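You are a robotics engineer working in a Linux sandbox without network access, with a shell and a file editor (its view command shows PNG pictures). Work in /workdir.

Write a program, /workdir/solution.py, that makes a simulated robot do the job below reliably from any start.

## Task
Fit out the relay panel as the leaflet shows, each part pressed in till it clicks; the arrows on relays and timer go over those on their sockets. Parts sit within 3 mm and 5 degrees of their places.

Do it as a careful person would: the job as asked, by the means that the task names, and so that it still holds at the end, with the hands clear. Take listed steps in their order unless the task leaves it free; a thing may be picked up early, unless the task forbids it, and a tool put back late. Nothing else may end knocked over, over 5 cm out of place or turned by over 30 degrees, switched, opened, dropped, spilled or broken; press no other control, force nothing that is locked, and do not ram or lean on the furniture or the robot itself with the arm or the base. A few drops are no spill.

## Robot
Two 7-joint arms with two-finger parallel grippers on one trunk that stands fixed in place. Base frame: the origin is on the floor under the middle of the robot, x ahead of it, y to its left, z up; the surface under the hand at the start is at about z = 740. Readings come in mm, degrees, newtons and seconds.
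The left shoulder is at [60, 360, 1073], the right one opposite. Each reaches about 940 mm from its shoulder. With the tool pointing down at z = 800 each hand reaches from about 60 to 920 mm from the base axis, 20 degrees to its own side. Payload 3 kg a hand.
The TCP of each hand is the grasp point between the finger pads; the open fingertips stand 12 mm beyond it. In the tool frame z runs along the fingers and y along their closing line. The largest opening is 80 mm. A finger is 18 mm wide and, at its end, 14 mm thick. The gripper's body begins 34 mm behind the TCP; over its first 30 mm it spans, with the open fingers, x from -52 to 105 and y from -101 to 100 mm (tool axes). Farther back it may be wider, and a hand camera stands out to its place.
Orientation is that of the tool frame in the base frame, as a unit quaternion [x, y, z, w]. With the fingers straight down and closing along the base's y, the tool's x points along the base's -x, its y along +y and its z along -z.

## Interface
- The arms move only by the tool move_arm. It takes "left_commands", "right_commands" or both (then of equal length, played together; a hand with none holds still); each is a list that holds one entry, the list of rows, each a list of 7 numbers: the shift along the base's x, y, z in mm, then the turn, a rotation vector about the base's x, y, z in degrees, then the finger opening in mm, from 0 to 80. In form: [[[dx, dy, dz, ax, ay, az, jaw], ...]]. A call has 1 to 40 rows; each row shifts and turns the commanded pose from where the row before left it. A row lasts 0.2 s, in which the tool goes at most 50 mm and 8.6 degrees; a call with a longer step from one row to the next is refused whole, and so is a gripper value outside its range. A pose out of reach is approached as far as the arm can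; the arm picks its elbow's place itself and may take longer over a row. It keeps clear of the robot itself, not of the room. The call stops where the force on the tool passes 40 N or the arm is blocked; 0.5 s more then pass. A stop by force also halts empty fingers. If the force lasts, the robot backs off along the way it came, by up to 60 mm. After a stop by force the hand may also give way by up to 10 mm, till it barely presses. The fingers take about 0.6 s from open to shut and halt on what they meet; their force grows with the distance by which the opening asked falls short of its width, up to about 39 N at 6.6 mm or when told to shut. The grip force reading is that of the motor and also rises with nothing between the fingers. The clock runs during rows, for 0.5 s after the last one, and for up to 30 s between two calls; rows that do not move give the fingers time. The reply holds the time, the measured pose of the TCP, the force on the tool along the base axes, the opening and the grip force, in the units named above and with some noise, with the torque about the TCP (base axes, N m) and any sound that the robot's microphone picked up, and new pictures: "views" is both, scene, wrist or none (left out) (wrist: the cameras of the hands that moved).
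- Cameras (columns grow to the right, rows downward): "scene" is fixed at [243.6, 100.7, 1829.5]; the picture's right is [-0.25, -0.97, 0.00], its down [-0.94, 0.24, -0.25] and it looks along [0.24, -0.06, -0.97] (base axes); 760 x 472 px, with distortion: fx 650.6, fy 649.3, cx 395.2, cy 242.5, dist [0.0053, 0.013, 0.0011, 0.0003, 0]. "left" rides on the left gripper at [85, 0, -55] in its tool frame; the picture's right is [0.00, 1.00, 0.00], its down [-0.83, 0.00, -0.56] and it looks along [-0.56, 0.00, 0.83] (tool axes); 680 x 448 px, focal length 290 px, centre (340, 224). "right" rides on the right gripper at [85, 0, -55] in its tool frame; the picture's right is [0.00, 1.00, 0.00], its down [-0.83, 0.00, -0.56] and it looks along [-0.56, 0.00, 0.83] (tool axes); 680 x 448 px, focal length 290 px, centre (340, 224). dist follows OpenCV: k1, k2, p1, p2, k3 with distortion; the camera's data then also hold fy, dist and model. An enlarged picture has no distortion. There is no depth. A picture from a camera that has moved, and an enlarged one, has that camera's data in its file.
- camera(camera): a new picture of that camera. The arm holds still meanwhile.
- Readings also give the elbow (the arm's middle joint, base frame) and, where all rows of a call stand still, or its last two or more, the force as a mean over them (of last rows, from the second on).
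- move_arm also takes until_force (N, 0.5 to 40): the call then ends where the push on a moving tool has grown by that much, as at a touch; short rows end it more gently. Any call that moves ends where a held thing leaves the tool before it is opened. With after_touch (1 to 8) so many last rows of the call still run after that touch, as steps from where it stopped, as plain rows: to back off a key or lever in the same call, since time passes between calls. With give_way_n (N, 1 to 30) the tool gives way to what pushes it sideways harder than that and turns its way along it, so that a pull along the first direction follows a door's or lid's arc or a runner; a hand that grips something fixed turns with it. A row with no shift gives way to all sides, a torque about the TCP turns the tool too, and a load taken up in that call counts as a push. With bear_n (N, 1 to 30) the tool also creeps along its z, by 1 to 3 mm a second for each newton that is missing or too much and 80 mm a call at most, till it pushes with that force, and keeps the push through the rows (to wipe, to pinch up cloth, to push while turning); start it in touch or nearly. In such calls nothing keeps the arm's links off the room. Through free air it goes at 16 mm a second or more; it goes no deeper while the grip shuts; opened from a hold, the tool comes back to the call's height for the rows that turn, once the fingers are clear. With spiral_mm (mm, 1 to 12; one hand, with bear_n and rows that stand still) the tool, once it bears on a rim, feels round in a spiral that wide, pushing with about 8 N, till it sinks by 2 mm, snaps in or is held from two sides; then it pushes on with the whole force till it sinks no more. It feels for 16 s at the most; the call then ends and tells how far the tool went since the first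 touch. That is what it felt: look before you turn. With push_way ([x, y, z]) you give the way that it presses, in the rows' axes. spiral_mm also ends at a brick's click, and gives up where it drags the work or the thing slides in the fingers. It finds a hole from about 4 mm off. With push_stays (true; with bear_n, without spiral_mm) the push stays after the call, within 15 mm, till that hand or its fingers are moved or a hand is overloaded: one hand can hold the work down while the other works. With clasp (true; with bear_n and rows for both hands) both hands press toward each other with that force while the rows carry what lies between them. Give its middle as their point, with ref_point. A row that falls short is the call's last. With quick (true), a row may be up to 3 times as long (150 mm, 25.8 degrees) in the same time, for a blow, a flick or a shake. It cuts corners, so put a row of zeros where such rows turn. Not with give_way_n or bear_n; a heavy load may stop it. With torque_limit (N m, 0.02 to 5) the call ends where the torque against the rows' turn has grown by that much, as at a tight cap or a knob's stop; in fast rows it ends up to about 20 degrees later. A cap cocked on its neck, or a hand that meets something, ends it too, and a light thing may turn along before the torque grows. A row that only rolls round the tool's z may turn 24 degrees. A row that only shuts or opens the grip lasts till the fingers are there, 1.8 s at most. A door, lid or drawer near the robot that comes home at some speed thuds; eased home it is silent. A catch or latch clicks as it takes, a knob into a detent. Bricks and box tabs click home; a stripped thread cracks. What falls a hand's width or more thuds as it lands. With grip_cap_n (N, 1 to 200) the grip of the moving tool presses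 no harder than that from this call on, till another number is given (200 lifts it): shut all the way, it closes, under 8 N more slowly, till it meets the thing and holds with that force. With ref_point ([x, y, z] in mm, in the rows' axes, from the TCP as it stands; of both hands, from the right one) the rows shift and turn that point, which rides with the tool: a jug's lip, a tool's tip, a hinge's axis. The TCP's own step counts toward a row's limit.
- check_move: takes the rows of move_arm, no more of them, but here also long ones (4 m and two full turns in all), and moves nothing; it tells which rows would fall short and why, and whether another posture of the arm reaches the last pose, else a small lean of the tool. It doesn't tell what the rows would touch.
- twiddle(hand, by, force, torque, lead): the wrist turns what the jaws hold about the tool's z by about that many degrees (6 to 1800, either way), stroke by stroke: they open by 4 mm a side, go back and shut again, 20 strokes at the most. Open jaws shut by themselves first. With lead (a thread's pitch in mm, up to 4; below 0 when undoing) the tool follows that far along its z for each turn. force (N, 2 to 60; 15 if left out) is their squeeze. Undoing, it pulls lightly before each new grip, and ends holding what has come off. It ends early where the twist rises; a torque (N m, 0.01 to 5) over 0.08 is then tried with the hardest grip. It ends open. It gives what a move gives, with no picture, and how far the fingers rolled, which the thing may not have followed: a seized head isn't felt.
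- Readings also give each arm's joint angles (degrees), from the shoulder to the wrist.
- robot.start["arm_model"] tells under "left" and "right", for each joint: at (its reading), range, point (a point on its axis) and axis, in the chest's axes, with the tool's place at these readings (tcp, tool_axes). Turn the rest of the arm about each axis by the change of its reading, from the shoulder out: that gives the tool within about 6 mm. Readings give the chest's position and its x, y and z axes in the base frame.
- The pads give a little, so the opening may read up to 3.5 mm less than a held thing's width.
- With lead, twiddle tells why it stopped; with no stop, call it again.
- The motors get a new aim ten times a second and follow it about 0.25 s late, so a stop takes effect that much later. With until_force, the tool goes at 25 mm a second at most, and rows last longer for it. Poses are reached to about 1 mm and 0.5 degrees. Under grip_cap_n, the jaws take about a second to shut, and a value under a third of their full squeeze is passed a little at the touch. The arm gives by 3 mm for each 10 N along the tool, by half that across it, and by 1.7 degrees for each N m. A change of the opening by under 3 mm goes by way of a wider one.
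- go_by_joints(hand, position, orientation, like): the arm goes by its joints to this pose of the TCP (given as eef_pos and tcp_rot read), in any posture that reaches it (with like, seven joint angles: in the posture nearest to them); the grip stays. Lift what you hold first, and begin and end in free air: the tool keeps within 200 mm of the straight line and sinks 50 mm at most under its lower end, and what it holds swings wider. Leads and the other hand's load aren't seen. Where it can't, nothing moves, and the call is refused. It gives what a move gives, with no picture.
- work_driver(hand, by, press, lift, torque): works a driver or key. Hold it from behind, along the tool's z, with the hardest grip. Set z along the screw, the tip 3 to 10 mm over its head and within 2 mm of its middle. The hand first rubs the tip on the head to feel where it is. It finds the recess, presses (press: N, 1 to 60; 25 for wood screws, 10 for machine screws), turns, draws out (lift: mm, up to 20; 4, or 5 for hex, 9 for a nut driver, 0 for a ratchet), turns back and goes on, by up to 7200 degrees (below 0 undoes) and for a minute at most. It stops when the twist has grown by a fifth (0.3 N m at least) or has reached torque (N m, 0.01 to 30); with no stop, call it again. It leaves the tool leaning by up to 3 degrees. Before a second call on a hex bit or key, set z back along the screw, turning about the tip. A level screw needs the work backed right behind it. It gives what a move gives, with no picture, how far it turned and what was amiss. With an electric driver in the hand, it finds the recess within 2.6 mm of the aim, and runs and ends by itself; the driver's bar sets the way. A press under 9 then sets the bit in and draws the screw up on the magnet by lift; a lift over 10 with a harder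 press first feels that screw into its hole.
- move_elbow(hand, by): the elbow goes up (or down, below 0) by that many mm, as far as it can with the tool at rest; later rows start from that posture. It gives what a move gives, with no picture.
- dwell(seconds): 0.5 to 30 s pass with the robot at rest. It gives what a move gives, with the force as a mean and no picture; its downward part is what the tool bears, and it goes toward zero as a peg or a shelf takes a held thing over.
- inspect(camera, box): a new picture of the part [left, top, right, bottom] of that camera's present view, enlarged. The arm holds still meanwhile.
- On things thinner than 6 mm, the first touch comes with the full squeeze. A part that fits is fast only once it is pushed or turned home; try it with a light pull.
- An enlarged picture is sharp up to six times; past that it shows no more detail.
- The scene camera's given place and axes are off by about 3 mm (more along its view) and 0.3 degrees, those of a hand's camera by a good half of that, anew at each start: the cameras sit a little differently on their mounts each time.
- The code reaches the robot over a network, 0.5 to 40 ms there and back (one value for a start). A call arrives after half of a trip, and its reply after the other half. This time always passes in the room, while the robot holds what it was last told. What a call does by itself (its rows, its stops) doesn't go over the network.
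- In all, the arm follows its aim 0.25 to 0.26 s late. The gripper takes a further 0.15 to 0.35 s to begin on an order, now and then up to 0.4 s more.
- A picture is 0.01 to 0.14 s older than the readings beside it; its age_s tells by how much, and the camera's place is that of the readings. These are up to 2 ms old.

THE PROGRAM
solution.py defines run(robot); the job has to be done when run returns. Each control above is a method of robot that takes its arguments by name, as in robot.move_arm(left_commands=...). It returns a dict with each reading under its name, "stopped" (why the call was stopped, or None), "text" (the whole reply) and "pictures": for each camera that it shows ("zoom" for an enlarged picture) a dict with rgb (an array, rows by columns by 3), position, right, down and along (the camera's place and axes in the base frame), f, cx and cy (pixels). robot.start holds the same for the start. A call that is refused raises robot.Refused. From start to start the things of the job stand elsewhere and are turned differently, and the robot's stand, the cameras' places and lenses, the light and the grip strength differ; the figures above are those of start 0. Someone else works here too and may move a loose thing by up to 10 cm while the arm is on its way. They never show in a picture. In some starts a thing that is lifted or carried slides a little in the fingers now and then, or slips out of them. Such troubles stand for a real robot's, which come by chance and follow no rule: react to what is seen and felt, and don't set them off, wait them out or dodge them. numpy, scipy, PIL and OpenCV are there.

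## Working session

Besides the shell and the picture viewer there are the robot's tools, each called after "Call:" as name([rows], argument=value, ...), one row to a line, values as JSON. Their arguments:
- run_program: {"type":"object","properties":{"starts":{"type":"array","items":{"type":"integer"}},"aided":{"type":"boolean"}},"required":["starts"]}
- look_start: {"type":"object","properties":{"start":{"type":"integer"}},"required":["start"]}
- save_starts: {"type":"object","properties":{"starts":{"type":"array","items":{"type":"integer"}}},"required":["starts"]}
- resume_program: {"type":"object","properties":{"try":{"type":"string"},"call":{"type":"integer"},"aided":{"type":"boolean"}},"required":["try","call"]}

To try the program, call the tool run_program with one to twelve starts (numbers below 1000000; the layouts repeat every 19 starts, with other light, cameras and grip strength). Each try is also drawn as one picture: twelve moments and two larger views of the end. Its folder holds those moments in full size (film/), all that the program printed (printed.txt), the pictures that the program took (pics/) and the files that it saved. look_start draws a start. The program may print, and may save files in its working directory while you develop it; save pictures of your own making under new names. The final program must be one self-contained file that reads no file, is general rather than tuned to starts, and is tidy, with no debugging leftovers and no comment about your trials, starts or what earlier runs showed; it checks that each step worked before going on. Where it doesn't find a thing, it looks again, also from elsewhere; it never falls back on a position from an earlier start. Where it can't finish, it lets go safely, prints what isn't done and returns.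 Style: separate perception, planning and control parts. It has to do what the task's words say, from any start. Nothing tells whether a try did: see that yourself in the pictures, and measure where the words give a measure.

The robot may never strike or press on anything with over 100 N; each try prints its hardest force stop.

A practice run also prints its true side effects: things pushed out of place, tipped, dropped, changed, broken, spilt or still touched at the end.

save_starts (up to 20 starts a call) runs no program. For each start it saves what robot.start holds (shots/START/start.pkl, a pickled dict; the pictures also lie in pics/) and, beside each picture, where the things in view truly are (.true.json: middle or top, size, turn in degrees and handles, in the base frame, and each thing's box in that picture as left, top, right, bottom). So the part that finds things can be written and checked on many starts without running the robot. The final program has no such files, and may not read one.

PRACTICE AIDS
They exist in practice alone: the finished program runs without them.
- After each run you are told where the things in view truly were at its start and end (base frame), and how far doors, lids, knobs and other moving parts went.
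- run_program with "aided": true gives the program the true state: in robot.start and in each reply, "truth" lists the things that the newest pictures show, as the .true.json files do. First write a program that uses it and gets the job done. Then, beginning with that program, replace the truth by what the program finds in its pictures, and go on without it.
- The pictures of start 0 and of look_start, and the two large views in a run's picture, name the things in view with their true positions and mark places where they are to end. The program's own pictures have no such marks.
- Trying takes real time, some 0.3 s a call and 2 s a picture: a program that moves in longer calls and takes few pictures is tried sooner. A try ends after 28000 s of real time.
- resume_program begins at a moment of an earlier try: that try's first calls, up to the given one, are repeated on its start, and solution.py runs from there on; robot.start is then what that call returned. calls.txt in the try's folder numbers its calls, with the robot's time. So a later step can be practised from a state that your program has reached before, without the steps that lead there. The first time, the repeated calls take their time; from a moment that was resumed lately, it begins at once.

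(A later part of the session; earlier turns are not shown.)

View /workdir/tmp/m.png

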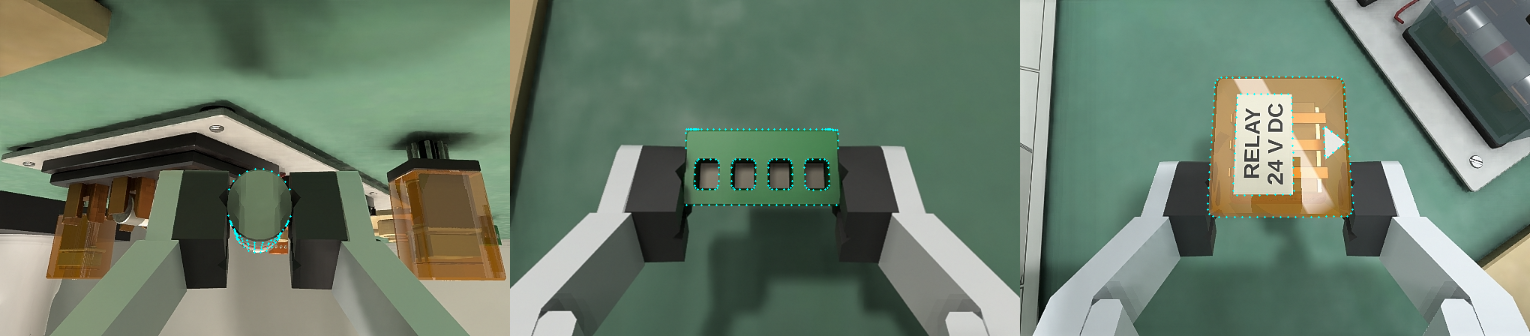

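```bash
cd /workdir; ls; wc -l src/*.py; cat build.py; cat tmp/sub.py
```

```text
__pycache__
build.py
dev.py
devlib.py
pics
runs
shots
solution.py
src
start0
tmp
    17 src/p0_head.py
    80 src/p1_geometry.py
   160 src/p2a_shapes.py
   233 src/p2b_things.py
   129 src/p3a_view.py
   155 src/p3b_search.py
   120 src/p3c_edges.py
   106 src/p3d_find.py
   134 src/p3e_world.py
   132 src/p4a_reach.py
   129 src/p4b_room.py
   218 src/p4c_moves.py
    47 src/p4d_choice.py
   148 src/p5_control.py
   423 src/p6_job.py
  2231 total
import glob,sys,pickle,base64
parts=[open(f).read().rstrip('\n') for f in sorted(glob.glob('/workdir/src/p*.py'))]
s='\n\n\n'.join(parts)+'\n'
a=sys.argv+[0,0,0,0,0]
if 'dev' in sys.argv:
    s+=f'\nINJECT, SEED = {a[2]}, {a[3]}\n'+open('/workdir/tmp/hook.py').read()
    if a[4]:
        f=open(f'/workdir/runs/{a[4]}/states.pkl','rb'); S=[]
        while True:
            try: S.append(pickle.load(f))
            except Exception: break
        print([(k,st['n']) for k,st in S if abs(st['n']-int(a[5]))<60])
        st=[st for k,st in S if st['n']<=int(a[5])][-1]; print('state of call',st['n'])
        s+=f'\nimport base64\nST = pickle.loads(base64.b64decode({base64.b64encode(pickle.dumps(st))!r}))\n'+'''
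def _prepare(job):
    K = {k.name: k for kinds, _ in INVENTORY for k in kinds}; w = job.world
    w.table = ST['table']; w.things = [Thing(K[k], p) for k, p in ST['things']]
    w.seated = {sl: w.things[ST['seated'][sl.name]] for sl in SLOTS if sl.name in ST['seated']}
    job.reaches['right'].wall = w.table[:, 1].min()
    for h, arm in job.arms.items():
        arm.mount, arm.tone, arm.camera_offsets = ST['mounts'][h], ST['tones'][h], [ST['offsets'][h]] * 30
        arm.jaw = arm.width
        if gap_between(arm.pose, arm.rest)[0] > 20: job.arm = arm
    job.find_everything()
def _do(job):
    job.prepare()
    for slot in SLOTS:
        if slot not in job.world.seated: job.fill(slot)
Job.prepare, Job.do = _prepare, _do
'''
open('/workdir/solution.py','w').write(s); compile(s,'solution.py','exec'); print(len(s.splitlines()),'lines')
def sub(f,a,b,n=1):
    f='/workdir/src/'+f if '/' not in f else f
    s=open(f).read(); assert a in s,(f,a); assert n==0 or s.count(a)==n,(f,a,s.count(a)); open(f,'w').write(s.replace(a,b))
```

```bash
cd /workdir; cat src/p0_head.py src/p1_geometry.py src/p2a_shapes.py src/p2b_things.py
```

```text
"""Fits out the relay panel: fuses, cover, relays, timer and plugs, in the leaflet's order.

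Lengths are in mm, angles in degrees, forces in newtons. A pose is a 4 x 4 matrix.
The parts of this file: geometry, models of the things, perception, planning, control, the job.
"""
import contextlib
import functools
import itertools
from dataclasses import dataclass, field

import cv2
import numpy as np
from scipy.spatial.transform import Rotation


class Trouble(Exception):
    """A step did not work out."""
# ======================================================================================
# Geometry
# ======================================================================================

X, Y, Z = np.eye(3)


def shift(x=0.0, y=0.0, z=0.0):
    pose = np.eye(4)
    pose[:3, 3] = x, y, z
    return pose


def turn(axis, degrees=1.0):
    """The pose turned by the rotation vector axis * degrees."""
    pose = np.eye(4)
    pose[:3, :3] = Rotation.from_rotvec(np.multiply(axis, degrees), degrees=True).as_matrix()
    return pose


def inverse(pose):
    return np.linalg.inv(pose)


def carry(pose, points):
    return np.asarray(points) @ pose[:3, :3].T + pose[:3, 3]


def unit(vectors):
    return vectors / (np.linalg.norm(vectors, axis=-1, keepdims=True) + 1e-12)


def dot(a, b):
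    return np.sum(a * b, axis=-1)


def angle_between(a, b):
    return np.degrees(np.arccos(np.clip(dot(unit(a), unit(b)), -1, 1)))


def wrap(degrees):
    return (degrees + 180.0) % 360.0 - 180.0


def heading(vector):
    return np.degrees(np.arctan2(vector[1], vector[0]))


def step_between(a, b):
    """Shift and rotation vector, in base axes, that take pose a to pose b."""
    rotation = Rotation.from_matrix(b[:3, :3] @ a[:3, :3].T)
    return np.r_[b[:3, 3] - a[:3, 3], rotation.as_rotvec(degrees=True)]


def stepped(pose, step):
    """The pose shifted, and turned about its own origin, by a step in base axes."""
    result = turn(step[3:]) @ pose
    result[:3, 3] = pose[:3, 3] + step[:3]
    return result


def gap_between(a, b):
    """Distance and angle between two poses."""
    step = step_between(a, b)
    return np.linalg.norm(step[:3]), np.linalg.norm(step[3:])


def placed(pose, position):
    return shift(*(position - pose[:3, 3])) @ pose


def levelled(pose):
    """The pose turned the least way that makes one of its axes vertical."""
    k = np.argmax(np.abs(pose[2, :3]))
    up = pose[:3, k] * np.sign(pose[2, k])
    return stepped(pose, np.r_[0, 0, 0, unit(np.cross(up, Z)) * angle_between(up, Z)])


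def grid(*ranges):
    return np.stack(np.meshgrid(*ranges, indexing="ij"), -1).reshape(-1, len(ranges))
# ======================================================================================
# Models: solids, their edges and their colours
# ======================================================================================

LABELS = UNKNOWN, MAT, WOOD, BROWN, DARK, GREY, WHITE, RED, ORANGE, AMBER, BLUE, GREEN, SMOKY = range(13)


def paint(scores, other=-0.4):
    """How much each colour label speaks for or against a surface."""
    scores = {UNKNOWN: 0.0, MAT: -1.0, WOOD: -1.0, **scores}
    return np.array([scores.get(label, other) for label in LABELS], np.float32)


def rectangle(half_x, half_y, radius=0.0):
    """Outline, anticlockwise, with rounded corners."""
    arc = np.radians([0, 30, 60, 90] if radius else [45])
    signs = [(1, 1), (-1, 1), (-1, -1), (1, -1)]
    return np.array([[sx * (half_x - radius) + radius * np.cos(a + k * np.pi / 2),
                      sy * (half_y - radius) + radius * np.sin(a + k * np.pi / 2)]
                     for k, (sx, sy) in enumerate(signs) for a in arc])


def circle(radius, sides=24):
    angles = np.arange(sides) * 2 * np.pi / sides
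    return radius * np.c_[np.cos(angles), np.sin(angles)] / np.cos(np.pi / sides) ** 0.5


def keyed(half_x, half_y, chamfer):
    """Outline of a plug's nose or header: a rectangle with its two front corners cut off."""
    side = [[half_x - chamfer, -half_y], [half_x, chamfer - half_y], [half_x, half_y]]
    return np.r_[side, np.multiply(side[::-1], [-1, 1])]


class Prism:
    """A convex outline drawn out along the z of its frame; of no height, it is a printed mark."""

    def __init__(self, outline, heights, frame=np.eye(4), colour=None):
        self.outline, self.heights, self.frame, self.colour = outline, heights, frame, colour
        count = len(outline)
        following = np.roll(np.arange(count), -1)
        bottom, top = (carry(frame, np.c_[outline, np.full(count, z)]) for z in heights)
        up = np.tile(frame[:3, 2], (count, 1))
        sides = unit(np.cross(top[following] - top, up))
        self.solid = heights[1] > heights[0]
        self.corners = np.r_[bottom, top]
        self.middle = self.corners.mean(axis=0)
        self.radius = np.linalg.norm(self.corners - self.middle, axis=1).max()
        self.normals = np.r_[sides, up[:1], -up[:1]]
        self.offsets = np.sum(self.normals * np.r_[top, top[:1], bottom[:1]], axis=1)
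        # An edge is its start, its end, and the normals of the faces to its left and right.
        self.edges = np.stack([top, top[following], up, sides if self.solid else up], 1)
        if self.solid:
            self.edges = np.r_[self.edges,
                               np.stack([bottom, bottom[following], sides, -up], 1),
                               np.stack([bottom, top, np.roll(sides, 1, 0), sides], 1)]

    def holds(self, points, margin=0.0):
        return np.all(points @ self.normals.T < self.offsets + margin, axis=-1)

    def patches(self, spacing):
        """Points spread over the surface, each with its normal scaled by the area it stands for."""
        def spread(low, high, least=1):
            count = max(least, round((high - low) / spacing))
            return low + (np.arange(count) + 0.5) * (high - low) / count

        low, high = self.heights
        cap = grid(*map(spread, self.outline.min(axis=0), self.outline.max(axis=0)))
        cap = cap[self.holds(carry(self.frame, np.c_[cap, np.full(len(cap), high)]), 0.01)]
        area = cv2.contourArea(self.outline.astype(np.float32)) / len(cap) * self.frame[:3, 2]
        points, normals = [np.c_[cap, np.full(len(cap), high)]], [np.tile(area, (len(cap), 1))]
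        if self.solid:
            ring = np.r_[self.outline, self.outline[:1]]
            way = np.r_[0, np.cumsum(np.linalg.norm(np.diff(ring, axis=0), axis=1))]
            along, z = grid(spread(0, way[-1], 8), spread(low, high)).T
            points += [np.c_[cap, np.full(len(cap), low)],
                       np.c_[np.interp(along, way, ring[:, 0]), np.interp(along, way, ring[:, 1]), z]]
            normals += [-normals[0],
                        self.normals[np.searchsorted(way, along) - 1] * way[-1] * (high - low) / len(z)]
        return carry(self.frame, np.concatenate(points)), np.concatenate(normals)


def block(x, y, z, colour=None):
    """A box from its ranges along the three axes."""
    return Prism(rectangle(np.ptp(x) / 2, np.ptp(y) / 2), z, shift(np.mean(x), np.mean(y)), colour)


def centred(half_x, half_y, z, x=0.0, y=0.0, colour=None):
    return Prism(rectangle(half_x, half_y), z, shift(x, y), colour)


def mark(outline, frame, colour=None):
    return Prism(outline, (0.0, 0.0), frame, colour)


class Coat:
    """The coloured patches of the outside of some prisms."""

    def __init__(self, prisms, spacing):
        points, normals, colours = [], [], []
        for prism in prisms:
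            if prism.colour is not None:
                spots, areas = prism.patches(spacing)
                covers = [p for p in prisms if p is not prism and p.colour is not None
                          and (prism.solid and (p.solid or p.heights == (0.0, 0.0)))]
                bare = ~np.any([p.holds(spots + 0.05 * unit(areas), 0.0 if p.solid else 0.1)
                                for p in covers] + [np.zeros(len(spots))], axis=0)
                points.append(spots[bare])
                normals.append(areas[bare])
                colours.append(np.tile(prism.colour, (bare.sum(), 1)))
        self.points, self.normals, self.colours = (
            np.concatenate(values).astype(np.float32) for values in (points, normals, colours))


class Shape:
    """The edges of some prisms, sampled for fitting to pictures."""

    def __init__(self, prisms, spacing):
        self.solids = [prism for prism in prisms if prism.solid]
        edges = np.concatenate([prism.edges for prism in prisms])
        spans = edges[:, 1] - edges[:, 0]
        lengths = np.linalg.norm(spans, axis=1)
        counts = np.maximum(1, np.round(lengths / spacing)).astype(int)
        self.edge = np.repeat(np.arange(len(edges)), counts)
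        fraction = np.concatenate([(np.arange(n) + 0.5) / n for n in counts])
        self.points = edges[self.edge, 0] + fraction[:, None] * spans[self.edge]
        self.tangents = unit(spans)[self.edge]
        self.weights = (lengths / counts / spacing)[self.edge]
        self.left, self.right = edges[self.edge, 2], edges[self.edge, 3]
        fold = np.sum(self.left * self.right, axis=1)
        self.sharp = (fold < 0.75) | (fold > 0.9999)

    def seen_from(self, eye):
        """Which samples show as edges to an eye at this point of the shape's frame."""
        rays = unit(eye - self.points)
        left, right = np.sum(rays * self.left, axis=1), np.sum(rays * self.right, axis=1)
        outline = (left > 0) != (right > 0)
        shown = outline | (self.sharp & (np.minimum(left, right) > 0.15))
        shown[shown] = ~hidden(self.solids, self.points[shown], eye)
        return shown


def passage(solid, origins, directions):
    """Where rays enter and leave a convex solid, as multiples of their directions."""
    slope = solid.normals @ directions.T + 1e-9
    crossing = (solid.offsets[:, None] - solid.normals @ origins.T) / slope
    return (np.where(slope < 0, crossing, -np.inf).max(axis=0),
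            np.where(slope > 0, crossing, np.inf).min(axis=0))


def hidden(solids, points, eye):
    """Which points have a solid between them and the eye."""
    result = np.zeros(len(points), bool)
    rays, distances = unit(points - eye), np.linalg.norm(points - eye, axis=1)
    for solid in solids:
        toward = solid.middle - eye
        near = np.flatnonzero(toward @ toward - (rays @ toward) ** 2 < solid.radius ** 2)
        if len(near):
            enter, leave = passage(solid, eye[None], rays[near])
            result[near] |= np.minimum(leave, distances[near]) - np.maximum(enter, 0) > 0.8
    return result
# ======================================================================================
# Models: the things of the job and the gripper
# ======================================================================================

TABLE = 740.0

PALE = paint({WHITE: 1, GREY: 0.6, SMOKY: 0, DARK: -0.7})
BLACK = paint({DARK: 1, GREY: 0.2, SMOKY: 0, BROWN: 0.2})
METAL = paint({WHITE: 0.7, GREY: 0.7, SMOKY: 0, DARK: 0, BROWN: 0, WOOD: -0.4, MAT: -0.6})
SMOKE = paint({SMOKY: 1, GREY: 0.7, WHITE: 0.3, DARK: 0.3, BROWN: 0.1, WOOD: -0.6, MAT: -0.7})
PRINT = paint({WHITE: 1, GREY: 0.8, WOOD: -0.3}, other=0.3)
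TIMBER = paint({WOOD: 1}, other=0.0)
BRASS = paint({AMBER: 1, ORANGE: 1, BROWN: 0.5, WOOD: 0.3, RED: 0.1})
RED_BAND = paint({RED: 4, ORANGE: 0, MAT: -2, WOOD: -2}, other=-1.5)
AMBER_CASE = paint({AMBER: 1, ORANGE: 0.4, BROWN: 0.3, WOOD: -0.5, DARK: -0.2, GREY: -0.2})
BLUE_CASE = paint({BLUE: 1})
GREEN_CASE = paint({GREEN: 1})
ORANGE_CASE = paint({ORANGE: 1, AMBER: 0.1, RED: 0.1})

ALONG_X, FACING_FRONT = turn(Y, 90), turn(X, 90)
UPRIGHT = np.eye(4)
HALF_TURNS = [UPRIGHT, turn(Z, 180)]
QUARTER_TURNS = [turn(Z, 90 * k) for k in range(4)]
ANY_FACE_DOWN = [UPRIGHT] + [turn(X, 90) @ quarter for quarter in QUARTER_TURNS] + [turn(X, 180)]


@dataclass
class Hold:
    """A way for the fingers to take a part."""

    across: np.ndarray  # the line along which they close
    width: float
    spots: list  # where the pads may bear, the best first
    setbacks: tuple  # how far behind such a spot the TCP may be, the best first
    cost: float = 0.0


@dataclass(eq=False)
class Kind:
    """What is known of a sort of thing. Arrows and screws face the -y of its frame."""

    name: str
    prisms: list  # as it looks
    key: np.ndarray  # the colour to look for
    grain: float  # spacing of its coloured patches
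    bulk: list = None  # the room that it takes
    rests: list = field(default_factory=lambda: [UPRIGHT])
    lookalikes: list = field(default_factory=lambda: [UPRIGHT])  # turns that keep its outline
    symmetries: list = field(default_factory=lambda: [UPRIGHT])  # turns that change nothing
    holds: list = ()
    entry: float = 0.0  # the way from its first touch to its seat
    flat: bool = False  # other things may lie on it
    yaws: range = range(0, 360, 15)  # the turns to try in a search

    def __post_init__(self):
        self.bulk = self.bulk or [prism for prism in self.prisms if prism.solid]
        self.corners = np.concatenate([solid.corners for solid in self.bulk])
        self.radius = np.linalg.norm(self.corners, axis=1).max()
        self.skin = np.concatenate([self.corners] + [solid.patches(self.grain)[0] for solid in self.bulk])
        self.coat = Coat(self.prisms, self.grain)
        self.shape = Shape(self.prisms, np.clip(self.grain / 4, 1.5, 6.0))
        self.liked = (self.coat.colours > 0).any(axis=0)

    def height_at_rest(self, pose):
        """How far its origin lies above its lowest point."""
        return -np.min(self.corners @ pose[2, :3])


@dataclass(eq=False)
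class Thing:
    kind: Kind
    pose: np.ndarray

    @property
    def position(self):
        return self.pose[:3, 3]

    def top_at(self, places):
        """The height of its upper surface over some places; minus infinity beside it."""
        back = inverse(self.pose)
        origins = carry(back, np.c_[places[:, :2], np.zeros(len(places))])
        tops = np.full(len(places), -np.inf)
        for solid in self.kind.bulk:
            offsets = origins - solid.middle
            near = np.flatnonzero(np.sum(offsets ** 2, axis=1) - (offsets @ back[:3, 2]) ** 2 < solid.radius ** 2)
            enter, leave = passage(solid, origins[near], back[None, :3, 2])
            tops[near] = np.maximum(tops[near], np.where(enter < leave, leave, -np.inf))
        return tops


def arrow(z):
    return mark(np.array([[0, -16.3], [4.1, -11], [-4.1, -11]]), shift(z=z), PALE)


def make_fuse():
    pieces = [(7.05, (-25.4, -14.6), METAL), (6.85, (-14.6, -3.1), PALE), (6.85, (-3.1, 3.1), RED_BAND),
              (6.85, (3.1, 14.6), PALE), (7.05, (14.6, 25.4), METAL)]
    along = [(x, 0, 0) for x in (0, 4, -4, 10, -10, 15, -15, 20, -20)]
    across = [(0, y, 0) for y in (0, 3, -3, 6, -6)]
    return Kind("fuse", [Prism(circle(r), x, ALONG_X, colour) for r, x, colour in pieces], RED_BAND, 4.0,
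                bulk=[Prism(circle(7.1, 12), (-25.5, 25.5), ALONG_X)], symmetries=HALF_TURNS,
                holds=[Hold(Y, 13.7, along, (6.5, 8.5, 10.0)), Hold(X, 51.0, across, (6.5, 10.0))],
                entry=7.0)


def make_cover():
    prisms = [centred(36.9, 51.9, (-25.4, 8.7), colour=SMOKE),
              Prism(rectangle(6.8, 21.9, 2), (8.7, 25.5), colour=3 * BLACK)]
    return Kind("fuse cover", prisms, SMOKE, 12.0, lookalikes=QUARTER_TURNS[:2], symmetries=HALF_TURNS,
                holds=[Hold(X, 13.6, [(0, y, 17) for y in (0, 8, -8)], (5.0, 7.0, 9.0))], entry=6.5)


def make_plug_in(name, colour, foot, top, extras):
    """A relay or the timer: a square case on a black base with eight pins."""
    base = foot + 13.4
    case = [Prism(rectangle(16.9, 16.9, 2), (base + 5.2, top), colour=colour),
            Prism(rectangle(16.8, 16.8, 2), (base, base + 5.2), colour=BLACK)]
    bulk = [centred(17, 17, (base, top)), Prism(circle(10, 8), (foot, base))]
    spots = [(0, 0, top - depth) for depth in (14, 20, 28)]
    holds = [Hold(axis, 34.0, spots, (4.0, 10.0)) for axis in (X, Y)]
    holds += [Hold(axis, 34.0, spots[1:], (16.0, 20.0), 6.0) for axis in (X, Y)]
    holds.append(Hold(Z, -2 * foot, [(0, 0, 0)], (2.0, 6.0), 6.0))
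    return Kind(name, case + [arrow(top)] + extras, colour, 7.0, bulk + [e for e in extras if e.solid],
                ANY_FACE_DOWN, QUARTER_TURNS + [shift(z=base + top) @ turn(X, 180)], holds=holds, entry=13.5)


def make_plug(name, colour, poles):
    half = 3.8 * poles + 0.85
    places = 7.6 * (np.arange(poles) - (poles - 1) / 2)
    prisms = [centred(half, 7.45, (-5.4, 14.5), colour=colour),
              Prism(keyed(half - 1.8, 4.5, 3.5), (-14.3, -5.4), colour=colour)]
    hole = paint({DARK: 1, GREY: 1, SMOKY: 1, WHITE: 0.3, MAT: 0, WOOD: 0}, other=0.0)
    prisms += [mark(rectangle(2.5, 3, 1), shift(x, 1.5, 14.5), hole) for x in places]
    prisms += [mark(circle(2.4, 12), shift(x, -7.45, 5) @ FACING_FRONT, hole) for x in places]
    turns = [turn(Y, 90 * k) @ half_turn for k in range(4) for half_turn in HALF_TURNS]
    return Kind(name, prisms, colour, 4.5, rests=ANY_FACE_DOWN, lookalikes=turns, entry=9.5,
                holds=[Hold(Y, 15.0, [(0, 0, 6)], (7.0, 9.0, 11.0)),
                       Hold(X, 2 * half, [(0, 0, 6), (0, 0, 2)], (7.0, 9.0, 11.0)),
                       Hold(X, 2 * half, [(0, 0, 3.5)], (14.0, 15.5), 8.0),
                       Hold(Z, 28.8, [(0, 0, 0), (7, 0, 0), (-7, 0, 0)], (7.0, 10.0), 7.0)])


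FUSE, COVER = make_fuse(), make_cover()
RELAY = make_plug_in("relay", AMBER_CASE, -31.4, 31.5,
                     [mark(rectangle(12.2, 7.1), shift(0, 3.9, 31.5), PALE)])
TIMER = make_plug_in("timer", BLUE_CASE, -33.7, 29.5,
                     [mark(circle(11.5), shift(0, 3, 29.5), PALE),
                      Prism(circle(6.5), (29.5, 33.6), shift(0, 3), BLACK)])
GREEN_PLUG = make_plug("green plug", GREEN_CASE, 4)
ORANGE_PLUG = make_plug("orange plug", ORANGE_CASE, 3)


@dataclass(eq=False)
class Slot:
    """Where a part belongs, in the panel's frame."""

    name: str
    kind: Kind
    seat: np.ndarray


LEAFLET_STEPS = [
    [Slot(f"{row} fuse", FUSE, shift(-96, y, 33)) for row, y in [("middle", 0), ("back", 33), ("front", -33)]],
    [Slot("fuse cover", COVER, shift(-96, 0, 39.3))],
    [Slot(f"relay {name}", RELAY, shift(x, y, 47))
     for name, x, y in [("K1", -10, 34), ("K2", 54, 34), ("K3", -10, -34)]],
    [Slot("timer", TIMER, shift(54, -34, 49.3))],
    [Slot("green plug X1", GREEN_PLUG, shift(116, 30, 28.3)),
     Slot("orange plug X2", ORANGE_PLUG, shift(116, -30, 28.3))]]
SLOTS = [slot for step in LEAFLET_STEPS for slot in step]


def make_panel():
    plate = 6.6
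    solids = [Prism(rectangle(145, 75, 3), (0, plate), colour=PALE),
              centred(37.7, 52.7, (plate, 12.6), -96, 0, BLACK),
              centred(33.5, 48.4, (12.6, 18.3), -96, 0, BLACK)]
    details, room = [], []
    for y, side in itertools.product((-33, 0, 33), (-1, 1)):
        details += [centred(4.6, 1.1, (18.3, 36.4), -96 + 20 * side, y + cheek) for cheek in (-9.1, 9.1)]
        details.append(centred(1.1, 4.7, (18.3, 34.6), -96 + 27.6 * side, y))
        room.append(centred(6.8, 10.2, (18.3, 38), -96 + 22 * side, y, BRASS))
    for x, y in itertools.product((-10, 54), (-34, 34)):
        colour, middle = PALE if x > 0 > y else BLACK, shift(x, y)
        solids += [centred(22.8, 28, (plate, 13.9), x, y, colour),
                   Prism(circle(16), (13.9, 27.6), middle, colour)]
        details += [mark(circle(1.8, 8), middle @ turn(Z, 22.5 + 45 * k) @ shift(8.8, 0, 27.6))
                    for k in range(8)]
        details += [mark(rectangle(4, 4.2), middle @ shift(dx, dy, 15.9))
                    for dx in (-16.5, -5.5, 5.5, 16.5) for dy in (-22.6, 22.6)]
        room += [centred(22.8, 5.5, (13.9, 20), x, y + dy, METAL) for dy in (-22.6, 22.6)]
    for y, half, colour in [(30, 16.9, 3 * GREEN_CASE), (-30, 13.1, 3 * ORANGE_CASE)]:
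        solids += [centred(half + 5.7, 8.3, (plate, 11.6), 116, y, colour),
                   Prism(keyed(half, 7.2, 4.4), (11.6, 21.6), shift(116, y), colour)]
        details.append(mark(keyed(half - 1.7, 5.5, 3.6), shift(116, y, 21.6)))
    wires = paint({RED: 1, ORANGE: 1, AMBER: 1, BROWN: 1, DARK: 1})
    room += [centred(8, 56, (plate, 12), x, 0, wires) for x in (-46, 22, 88)]
    return Kind("panel", solids + details, METAL, 12.0, solids + room, lookalikes=HALF_TURNS, flat=True)


def make_board(name, holders):
    return Kind(name, [centred(100, 115, (0, 10), colour=TIMBER)] + holders, TIMBER, 14.0,
                lookalikes=QUARTER_TURNS, flat=True)


PANEL = make_panel()
BOARDS = [
    make_board("fuse board", [centred(4.1, 10.3, (10, 20), x, y) for x in (32, 72) for y in (57, -5, -67)]),
    make_board("relay board",
               [Prism(circle(16.5), (10, 24), shift(x, y)) for x, y in [(-62, 60), (-62, -10), (-62, -78), (8, 50)]]
               + [Prism(rectangle(half, 8.5), (10, 19.5), shift(30, y) @ turn(Z, yaw))
                  for half, y, yaw in [(18.3, -15.5, -9), (14.5, -75.3, 15)]])]
LEAFLET = Kind("leaflet", [Prism(np.array([[-96.5, 0], [96.5, 0], [96.5, 265]]), (-210, 210),
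                                 turn(Z, 90) @ turn(X, 90), PRINT)], PRINT, 22.0, yaws=range(-160, -10, 10))


FINGERTIP = 12.0  # beyond the TCP


def finger_blocks(opening, closed=None):
    """Pad, shank and root of both fingers in the tool's frame, and the room they close through."""
    outer, inner = opening / 2, (opening if closed is None else closed) / 2
    return [block((-half, half), sorted([side * (inner + near), side * (outer + far)]), z)
            for side in (1, -1)
            for half, near, far, z in [(9, 0, 14, (-8, FINGERTIP)), (10, 7, 20, (-15, -8)),
                                       (11, 10, 26, (-36, -15))]]


GRIPPER_BODY = [
    centred(19, 101, (-60, -35)), centred(28, 60, (-105, -35)), centred(26, 101, (-105, -60)),
    block((-52.5, -27), (-16, 16), (-84, -47.5)),
    Prism(np.array([[28, -100], [88, -86], [108, -72], [91, -51.5], [28, -80]]), (-15, 15), turn(X, 90)),
    Prism(circle(85, 12), (-140, -112)), Prism(circle(55, 12), (-270, -140))]
```

```bash
cd /workdir; cat src/p3a_view.py src/p3b_search.py src/p3c_edges.py
```

```text
# ======================================================================================
# Perception: pictures
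# ======================================================================================

HAND_CAMERA = np.array([[0.0, -0.8267, -0.5626, 85.0],
                        [1.0, 0.0, 0.0, 0.0],
                        [0.0, -0.5626, 0.8267, -55.0],
                        [0.0, 0.0, 0.0, 1.0]])

# Each hue as a stretch in the plane of log(red / green) and log(blue / green), less the mat's.
HUES = {MAT: [(0, 0), (0.08, 0.02)], GREY: [(0.24, 0.14), (0.33, 0.06)],
        WOOD: [(0.39, -0.08), (0.42, -0.13)], RED: [(0.75, 0.06), (1.6, 0.05)],
        ORANGE: [(0.76, -0.25), (1.05, -0.95)], AMBER: [(0.5, -0.32), (0.75, -1.6)],
        BLUE: [(0.1, 0.42), (-0.4, 0.75)], GREEN: [(-0.2, -0.3), (-1.1, -0.6)]}
HUE_STEP, HUE_CELLS = 0.02, 200


def hue_chart():
    """The nearest hue for each cell of that plane."""
    steps = (np.arange(HUE_CELLS) - HUE_CELLS // 2 + 0.5) * HUE_STEP
    cells, distances = grid(steps, steps), []
    for start, end in np.array(list(HUES.values())):
        along = np.clip((cells - start) @ (end - start) / np.sum((end - start) ** 2), 0, 1)
        distances.append(np.linalg.norm(cells - start - along[:, None] * (end - start), axis=1))
    return np.array(list(HUES), np.uint8)[np.argmin(distances, axis=0)].reshape(HUE_CELLS, HUE_CELLS)


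HUE_CHART = hue_chart()


def mat_tone(pictures):
    """The colour of the table's green mat in one camera's pictures, as logarithms."""
    tones = np.log(np.concatenate([p["rgb"][::5, ::5].reshape(-1, 3) for p in pictures]) + 4.0)
    red, green, blue = tones.T
    greenish = tones[(green - red > 0.14) & (green - blue > 0.0) & (green > 3.7)]
    if len(greenish) < 0.02 * len(tones):
        raise Trouble("the table is not in view")
    return np.median(greenish - greenish[:, 1:2], axis=0) + np.median(greenish[:, 1])


def colour_labels(rgb, tone):
    red, green, blue = cv2.split(np.log(cv2.GaussianBlur(rgb, (0, 0), 0.7) + 4) - tone.astype(np.float32))
    rows, columns = (np.clip((channel - green) / HUE_STEP + HUE_CELLS // 2, 0, HUE_CELLS - 1).astype(int)
                     for channel in (red, blue))
    labels = HUE_CHART[rows, columns]
    light = np.maximum(green, np.maximum(red - 0.3, blue - 0.12))
    labels[(labels == GREY) & (blue - red > -0.125) & (light > -0.8) & (light < 0.15)] = SMOKY
    labels[(labels == GREY) & (light > 0.0)] = WHITE
    labels[(labels == WOOD) & (light < -0.25)] = BROWN
    dull = (labels == GREY) | (labels == BROWN) | (labels == MAT)
    labels[dull & (light < np.where(labels == GREY, -0.8, -1.1)) | (light < -1.7)] = DARK
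    return labels


def sample(image, u, v):
    """Values of an image between its pixels; u and v are arrays of two dimensions."""
    return cv2.remap(image, u.astype(np.float32), v.astype(np.float32), cv2.INTER_LINEAR,
                     borderMode=cv2.BORDER_REPLICATE)


def screened(points, eye, things):
    """Which points lie behind one of the things."""
    result = np.zeros(len(points), bool)
    for thing in things:
        back = inverse(thing.pose)
        result |= hidden(thing.kind.bulk, carry(back, points), carry(back, eye))
    return result


class View:
    """A hand camera's picture, with where the camera and the fingers were."""

    def __init__(self, picture, opening, tone, mount=np.eye(4)):
        rgb = np.asarray(picture["rgb"], np.float32)
        self.size = np.array(rgb.shape[1::-1])
        self.focal = float(picture["f"])
        self.centre = np.array([picture["cx"], picture["cy"]]) - 0.5
        axes = np.array([picture["right"], picture["down"], picture["along"]]).T
        self.nominal = shift(*picture["position"])
        self.nominal[:3, :3] = Rotation.from_matrix(axes).as_matrix()
        self.pose = self.nominal @ mount
        self.tool = self.nominal @ inverse(HAND_CAMERA)
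        self.fingers = finger_blocks(opening)
        self.shades = np.log(cv2.GaussianBlur(rgb, (0, 0), 1.0) + 25)
        self.labels = colour_labels(rgb, tone)
        for solid in self.fingers:
            self.labels[self.silhouette(solid, self.tool, 2.0)] = UNKNOWN
        self.labels[[0, -1]] = self.labels[:, [0, -1]] = UNKNOWN

    @property
    def eye(self):
        return self.pose[:3, 3]

    def project(self, points):
        """Pixels and depths of points of the base frame."""
        local = (points - self.eye) @ self.pose[:3, :3]
        depth = np.maximum(local[..., 2], 1.0)
        return self.centre + self.focal * local[..., :2] / depth[..., None], depth

    def on_table(self, pixels):
        """Where the rays through pixels meet the table's plane."""
        rays = np.c_[(pixels - self.centre) / self.focal, np.ones(len(pixels))] @ self.pose[:3, :3].T
        return self.eye + rays * ((TABLE - self.eye[2]) / np.minimum(rays[:, 2], -1e-3))[:, None]

    def contains(self, pixels, border=0.0):
        return np.all((pixels >= border) & (pixels <= self.size - 1 - border), axis=-1)

    def look_up(self, image, pixels):
        columns, rows = (np.clip(pixels[..., k] + 0.5, 0, self.size[k] - 1).astype(np.int32) for k in (0, 1))
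        return image[rows, columns]

    def silhouette(self, solid, pose, margin):
        """The rows and columns of the pixels that a solid covers, with a margin in mm."""
        pixels, depth = self.project(carry(pose, solid.corners))
        rim = margin * self.focal / max(np.median(depth), 60.0)
        low, high = (np.clip(edge, 0, self.size).astype(int)
                     for edge in (pixels.min(axis=0) - rim, pixels.max(axis=0) + rim + 1))
        canvas = np.zeros((high - low)[::-1], np.uint8)
        if canvas.size:
            hull = cv2.convexHull(np.clip(np.rint(pixels - low), -3e4, 3e4).astype(np.int32))
            cv2.fillConvexPoly(canvas, hull, 1)
            cv2.polylines(canvas, [hull], True, 1, max(1, round(2 * rim)))
        rows, columns = np.nonzero(canvas)
        return rows + low[1], columns + low[0]

    def blocked(self, points, things):
        """Which points lie behind a finger or one of the things."""
        back = inverse(self.tool)
        return hidden(self.fingers, carry(back, points), carry(back, self.eye)) | screened(points, self.eye, things)
# ======================================================================================
# Perception: rough poses from colours
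# ======================================================================================

class Plan:
    """A grid over the table's plane."""

    LOW, HIGH = np.array([150.0, -810.0]), np.array([1200.0, 810.0])

    def __init__(self, cell):
        self.cell = cell
        self.shape = tuple(np.ceil((self.HIGH - self.LOW) / cell).astype(int))

    def index(self, points):
        return tuple(np.clip((points[..., k] - self.LOW[k]) / self.cell + 0.5, 0, self.shape[k] - 1).astype(np.int32)
                     for k in (0, 1))

    def place(self, index):
        return self.LOW + self.cell * np.asarray(index)

    def filled(self, outline):
        canvas = np.zeros(self.shape, np.uint8)
        return cv2.fillConvexPoly(canvas, np.stack(self.index(outline)[::-1], 1), 1)

    def spread(self, view, image, height):
        """An image of a view as it falls on the level plane at this height."""
        corner = np.r_[self.LOW, height] - view.eye
        to_camera = view.pose[:3, :3].T @ np.c_[self.cell * Y, self.cell * X, corner]
        lens = np.array([[view.focal, 0, view.centre[0]], [0, view.focal, view.centre[1]], [0, 0, 1]])
        return cv2.warpPerspective(image, lens @ to_camera, self.shape[::-1], flags=cv2.WARP_INVERSE_MAP)


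SURVEY_PLAN = Plan(3.0)
FARTHEST_PART = 1000.0  # no hand could fetch one from beyond this x


def table_outline(views):
    """The convex outline of the green mat."""
    green, other = (sum(SURVEY_PLAN.spread(view, test(view.labels).astype(np.float32), TABLE) for view in views)
                    for test in (lambda labels: labels == MAT, lambda labels: labels > MAT))
    mat = cv2.morphologyEx((green > 0.5 * other + 0.5).astype(np.uint8), cv2.MORPH_OPEN, np.ones((5, 5)))
    count, patches, stats, _ = cv2.connectedComponentsWithStats(mat)
    if count < 2:
        raise Trouble("the table is not in view")
    areas = stats[1:, cv2.CC_STAT_AREA]
    cells = np.argwhere(np.isin(patches, 1 + np.flatnonzero(areas > 0.1 * areas.max())))
    return SURVEY_PLAN.place(cv2.convexHull(cells.astype(np.int32))[:, 0])


class Evidence:
    """What some views say of one kind of thing, once the known things are explained away."""

    def __init__(self, kind, views, known, table=None):
        self.kind, self.views, self.known = kind, views, list(known)
        self.table = np.ones(SURVEY_PLAN.shape, np.uint8) if table is None else SURVEY_PLAN.filled(table)
        self.chance = np.random.default_rng(len(views))
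        self.labels = [view.labels.copy() for view in views]
        for view, labels in zip(views, self.labels):
            pixels = grid(*(np.arange(2, size, 4) for size in view.size[::-1]))[:, ::-1]
            beyond = 1 - self.table[SURVEY_PLAN.index(view.on_table(pixels))].reshape(-1, (view.size[0] + 1) // 4)
            beyond = cv2.dilate(cv2.resize(beyond, tuple(view.size)), np.ones((5, 5)))
            labels[beyond > 0] = UNKNOWN
        for thing in known:
            self.explain(thing)

    def explain(self, thing):
        for solid in thing.kind.bulk:
            if not thing.kind.flat:
                covered = np.array(LABELS) > WOOD
                covered[[RED, BLUE, GREEN]] = thing.kind.liked[[RED, BLUE, GREEN]]
            else:
                covered = ((TIMBER if solid.colour is None else solid.colour) > 0) & self.kind.liked
            if covered.any():
                for view, labels in zip(self.views, self.labels):
                    where = view.silhouette(solid, thing.pose, 2.0)
                    labels[where] = np.where(covered[labels[where]], UNKNOWN, labels[where])

    def seed(self, tried):
        """The place, apart from those tried, where the kind's colour gathers most; None if none."""
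        heights = np.array([8.0, 20.0, 32.0, 46.0, 62.0] if self.kind.holds else [12.0])
        blur = 3.0 if self.kind is FUSE else min(0.3 * self.kind.radius, 50.0)
        key = np.maximum(self.kind.key / self.kind.key.max(), -0.3 * (self.kind is not FUSE))
        images = [np.dstack([key[labels], labels != UNKNOWN]).astype(np.float32) for labels in self.labels]
        layers = []
        for height in heights:
            total = np.zeros((*SURVEY_PLAN.shape, 2), np.float32)
            for view, image in zip(self.views, images):
                total += SURVEY_PLAN.spread(view, image, TABLE + height)
            layers.append(cv2.GaussianBlur(total[..., 0] / (total[..., 1] + 1), (0, 0), blur / SURVEY_PLAN.cell))
        strength = np.max(layers, axis=0) * self.table
        strength[round((FARTHEST_PART - Plan.LOW[0]) / SURVEY_PLAN.cell):] *= not self.kind.holds
        for place in tried:
            cv2.circle(strength, np.array(SURVEY_PLAN.index(place))[::-1], int((15 + 2 * blur) / SURVEY_PLAN.cell), 0, -1)
        if strength.max() < 0.04:
            return None
        peak = np.unravel_index(np.argmax(strength), strength.shape)
        return np.r_[SURVEY_PLAN.place(peak), TABLE + heights[np.argmax([layer[peak] for layer in layers])]]

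    def weigh(self, poses):
        """For each pose, the area that agrees with it less the area that does not, and the area seen."""
        coat, poses = self.kind.coat, np.asarray(poses)
        rotations, origins = poses[:, :3, :3], poses[:, :3, 3]
        patch, lever = np.arange(len(coat.points)), np.sum(coat.normals * coat.points, axis=1)
        agreed, seen = np.zeros(len(poses)), np.zeros(len(poses))
        for view, labels in zip(self.views, self.labels):
            middle, distance = view.project(origins.mean(axis=0))
            if not view.contains(middle, -view.focal * self.kind.radius / distance):
                continue
            eyes = np.einsum("nji,nj->ni", rotations, view.eye - origins).astype(np.float32)
            axes = (view.pose[:3, :3].T @ rotations).astype(np.float32)
            x, y, depth = np.moveaxis(axes @ coat.points.T - axes @ eyes[:, :, None], 1, 0)
            depth = np.maximum(depth, 20)
            found = view.look_up(labels, np.stack([x, y], -1) * (view.focal / depth)[..., None] + view.centre)
            area = np.maximum(eyes @ coat.normals.T - lever, 0) * (found != UNKNOWN) / (x * x + y * y + depth * depth) ** 1.5
            area *= np.sum((origins.mean(axis=0) - view.eye) ** 2)
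            agreed += np.sum(area * coat.colours[patch, found], axis=1)
            seen += area @ coat.colours.max(axis=1)
        return agreed, seen

    def shows(self, pose):
        """Whether the views would show enough of the thing at this pose to judge by."""
        return self.weigh([pose])[1][0] > 0.6 * self.kind.radius ** 2

    def agreement(self, pose):
        """From -1 to 1: how well the colours bear a pose out; near 0 where little of it shows."""
        agreed, seen = self.weigh([pose])
        return agreed[0] / (seen[0] + 0.1 * self.kind.radius ** 2)

    def climb(self, poses, spread, rounds=12, tries=12):
        """The best pose reached from any of these by random steps that shrink."""
        poses = np.array(poses)
        for size in np.geomspace(1.0, 0.12, rounds):
            shape = len(poses), tries, 6
            steps = size * np.array(spread) * self.chance.normal(size=shape) * (self.chance.random(shape) < 0.6)
            steps[:, 0] = 0
            trials = np.repeat(poses[:, None], tries, axis=1)
            turns = Rotation.from_rotvec(steps[..., 3:].reshape(-1, 3), degrees=True).as_matrix()
            trials[..., :3, :3] = turns.reshape(-1, tries, 3, 3) @ trials[..., :3, :3]
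            trials[..., :3, 3] += steps[..., :3]
            merits = self.weigh(trials.reshape(-1, 4, 4))[0].reshape(-1, tries)
            order = np.argsort(-merits.max(axis=1))[:max(3, int(0.75 * len(poses)))]
            poses = trials[order, merits[order].argmax(axis=1)]
        return poses[0]

    def search(self, seed, rest):
        """The pose near a seed that the colours favour for a thing that rests in this way."""
        kind = self.kind
        stride, rise = 0.2 * kind.radius, 4.0 * bool(kind.holds)
        floors = [TABLE, TABLE + 10, TABLE + 25] if kind.holds else [TABLE]
        starts = [shift(*seed[:2], floor + kind.height_at_rest(rest)) @ turn(Z, yaw) @ rest
                  for floor in floors for yaw in kind.yaws]
        middle = self.climb(starts[::5], [stride, stride, rise, 0, 0, 20], 6)[:3, 3]
        starts = np.array([placed(start, middle) for start in starts[:len(kind.yaws)]])
        starts = starts[np.argsort(-self.weigh(starts)[0])[:12]]
        return self.climb(starts, [stride / 2, stride / 2, rise, 0, 0, 8])
# ======================================================================================
# Perception: fine poses from edges
# ======================================================================================

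class EdgeMatch:
    """The edges that a view shows near those of a shape at a given pose."""

    CANDIDATES = 4

    def __init__(self, view, shape, pose, reach, others=()):
        self.view = view
        index = np.flatnonzero(shape.seen_from(carry(inverse(pose), view.eye)))
        points = carry(pose, shape.points[index])
        usable = view.contains(view.project(points)[0], 4) & ~view.blocked(points, others)
        self.index, points = index[usable], points[usable]
        self.points = shape.points[self.index]
        self.pixels, depth = view.project(points)
        self.scale = view.focal / depth
        tangents = view.project(points + shape.tangents[self.index] @ pose[:3, :3].T)[0] - self.pixels
        self.across = unit(tangents) @ [[0, 1], [-1, 0]]
        self.weights = shape.weights[self.index] * np.linalg.norm(tangents, axis=1) / self.scale
        self.offsets = self.strengths = np.zeros((len(points), self.CANDIDATES))
        if len(points):
            self.search(int(np.ceil(reach * np.median(self.scale))) + 3, shape.edge[self.index])

    def search(self, half, edge):
        """Keeps the strongest steps of colour on a line across each sample."""
        line = self.pixels[:, None] + np.arange(-half, half + 1)[:, None] * self.across[:, None]
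        profile = sample(self.view.shades, line[..., 0], line[..., 1])
        slope = profile[:, 2:] - profile[:, :-2]
        same_edge = (edge[1:] == edge[:-1])[:, None, None]
        previous = np.r_[slope[:1], np.where(same_edge, slope[:-1], slope[1:])]
        following = np.r_[np.where(same_edge, slope[1:], slope[:-1]), slope[-1:]]
        step = np.linalg.norm(0.5 * slope + 0.25 * (previous + following), axis=2)
        before, middle, after = step[:, :-2], step[:, 1:-1], step[:, 2:]
        peaks = np.where((middle > before) & (middle >= after), middle, 0)
        places = np.arange(2 - half, half - 1) + 0.5 * (after - before) / np.maximum(
            2 * middle - before - after, 1e-6) * (peaks > 0)
        best = np.argsort(-peaks, axis=1)[:, :self.CANDIDATES]
        peaks = np.take_along_axis(peaks, best, 1)
        self.offsets = np.take_along_axis(places, best, 1)
        self.strengths = peaks ** 2 / (peaks ** 2 + 0.1 ** 2)

    def displacement(self, pose):
        """How far, in pixels, the samples lie across their edges with the shape at this pose."""
        return np.sum((self.view.project(carry(pose, self.points))[0] - self.pixels) * self.across, 1)

    def pull(self, displacement, width):
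        """The shift in mm that the picture asks of each sample, and how well it is supported."""
        misses = self.offsets - displacement[:, None]
        spread = np.maximum(width * self.scale, 0.8)[:, None]
        affinity = self.strengths * np.exp(-0.5 * (misses / spread) ** 2)
        total = affinity.sum(axis=1)
        return (affinity * misses).sum(axis=1) / (total + 1e-9) / self.scale, total / (total + 0.25)


def align(matches, arrange, stiffness, widths, slack=None):
    """Finds the parameters for which the edges agree; arrange(parameters) gives the shape's pose.

    Each parameter is drawn toward slack (zero if left out) with its stiffness.
    """
    count = len(stiffness)
    slack = np.zeros(count) if slack is None else slack
    columns = []
    for nudge in 0.05 * np.eye(count):
        pose = arrange(nudge)
        columns.append([match.displacement(pose) / 0.05 for match in matches])
    jacobians = [np.stack(column, 1) for column in zip(*columns)]
    parameters = np.zeros(count)
    for width in np.repeat(widths, 3):
        normal, right = np.diag(stiffness), stiffness * (slack - parameters)
        for match, jacobian in zip(matches, jacobians):
            wanted, support = match.pull(jacobian @ parameters, width)
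            metric = jacobian / match.scale[:, None]
            weighted = metric * (support * match.weights)[:, None]
            normal, right = normal + weighted.T @ metric, right + weighted.T @ wanted
        parameters = parameters + np.linalg.solve(normal, right)
    return parameters


def edge_support(matches, pose, width=0.4):
    """The share of the shape's visible edges that the pictures confirm."""
    found = sum(np.sum(m.pull(m.displacement(pose), width)[1] * m.weights) for m in matches)
    return found / (0.8 * sum(m.weights.sum() for m in matches) + 4.0)


FREE = np.eye(6)
ON_TABLE, UP_OR_DOWN = FREE[[0, 1, 5]], FREE[[2]]


def fit_edges(views, shape, pose, reach=3.0, freedom=FREE, others=(), stiffness=0.02):
    """Refines a pose along the given steps (rows of freedom). Gives it and its edge support."""
    start = pose
    while True:
        matches = [EdgeMatch(view, shape, pose, 1.5 * reach, others) for view in views]
        widths = np.maximum(reach * np.array([0.6, 0.42, 0.3]), 0.25)
        slack = np.linalg.pinv(freedom.T) @ step_between(pose, start)
        change = align(matches, lambda p, pose=pose: stepped(pose, p @ freedom),
                       np.full(len(freedom), stiffness), widths, slack)
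        pose = stepped(pose, change @ freedom)
        if reach < 1.0:
            return pose, edge_support(matches, pose)
        reach *= 0.5


def fit_mount(views, shape, pose, others=()):
    """Finds how the camera sits on its mount from views of a shape that lies on the table."""
    mount = np.eye(4)
    for reach in (5.0, 3.0, 1.5, 0.8):
        def arrange(parameters, mount=mount, pose=pose):
            for view in views:
                view.pose = view.nominal @ stepped(mount, parameters[:6])
            return stepped(pose, parameters[6:] @ ON_TABLE)

        matches = [EdgeMatch(view, shape, arrange(np.zeros(9)), 1.5 * reach, others) for view in views]
        slack = np.r_[step_between(mount, np.eye(4)), np.zeros(3)]
        change = align(matches, arrange, np.array([0.3] * 3 + [30.0] * 3 + [0.01] * 3),
                       np.maximum(reach * np.array([0.6, 0.42, 0.3]), 0.25), slack)
        mount, pose = stepped(mount, change[:6]), arrange(change)
    return mount, pose, edge_support(matches, pose)
```

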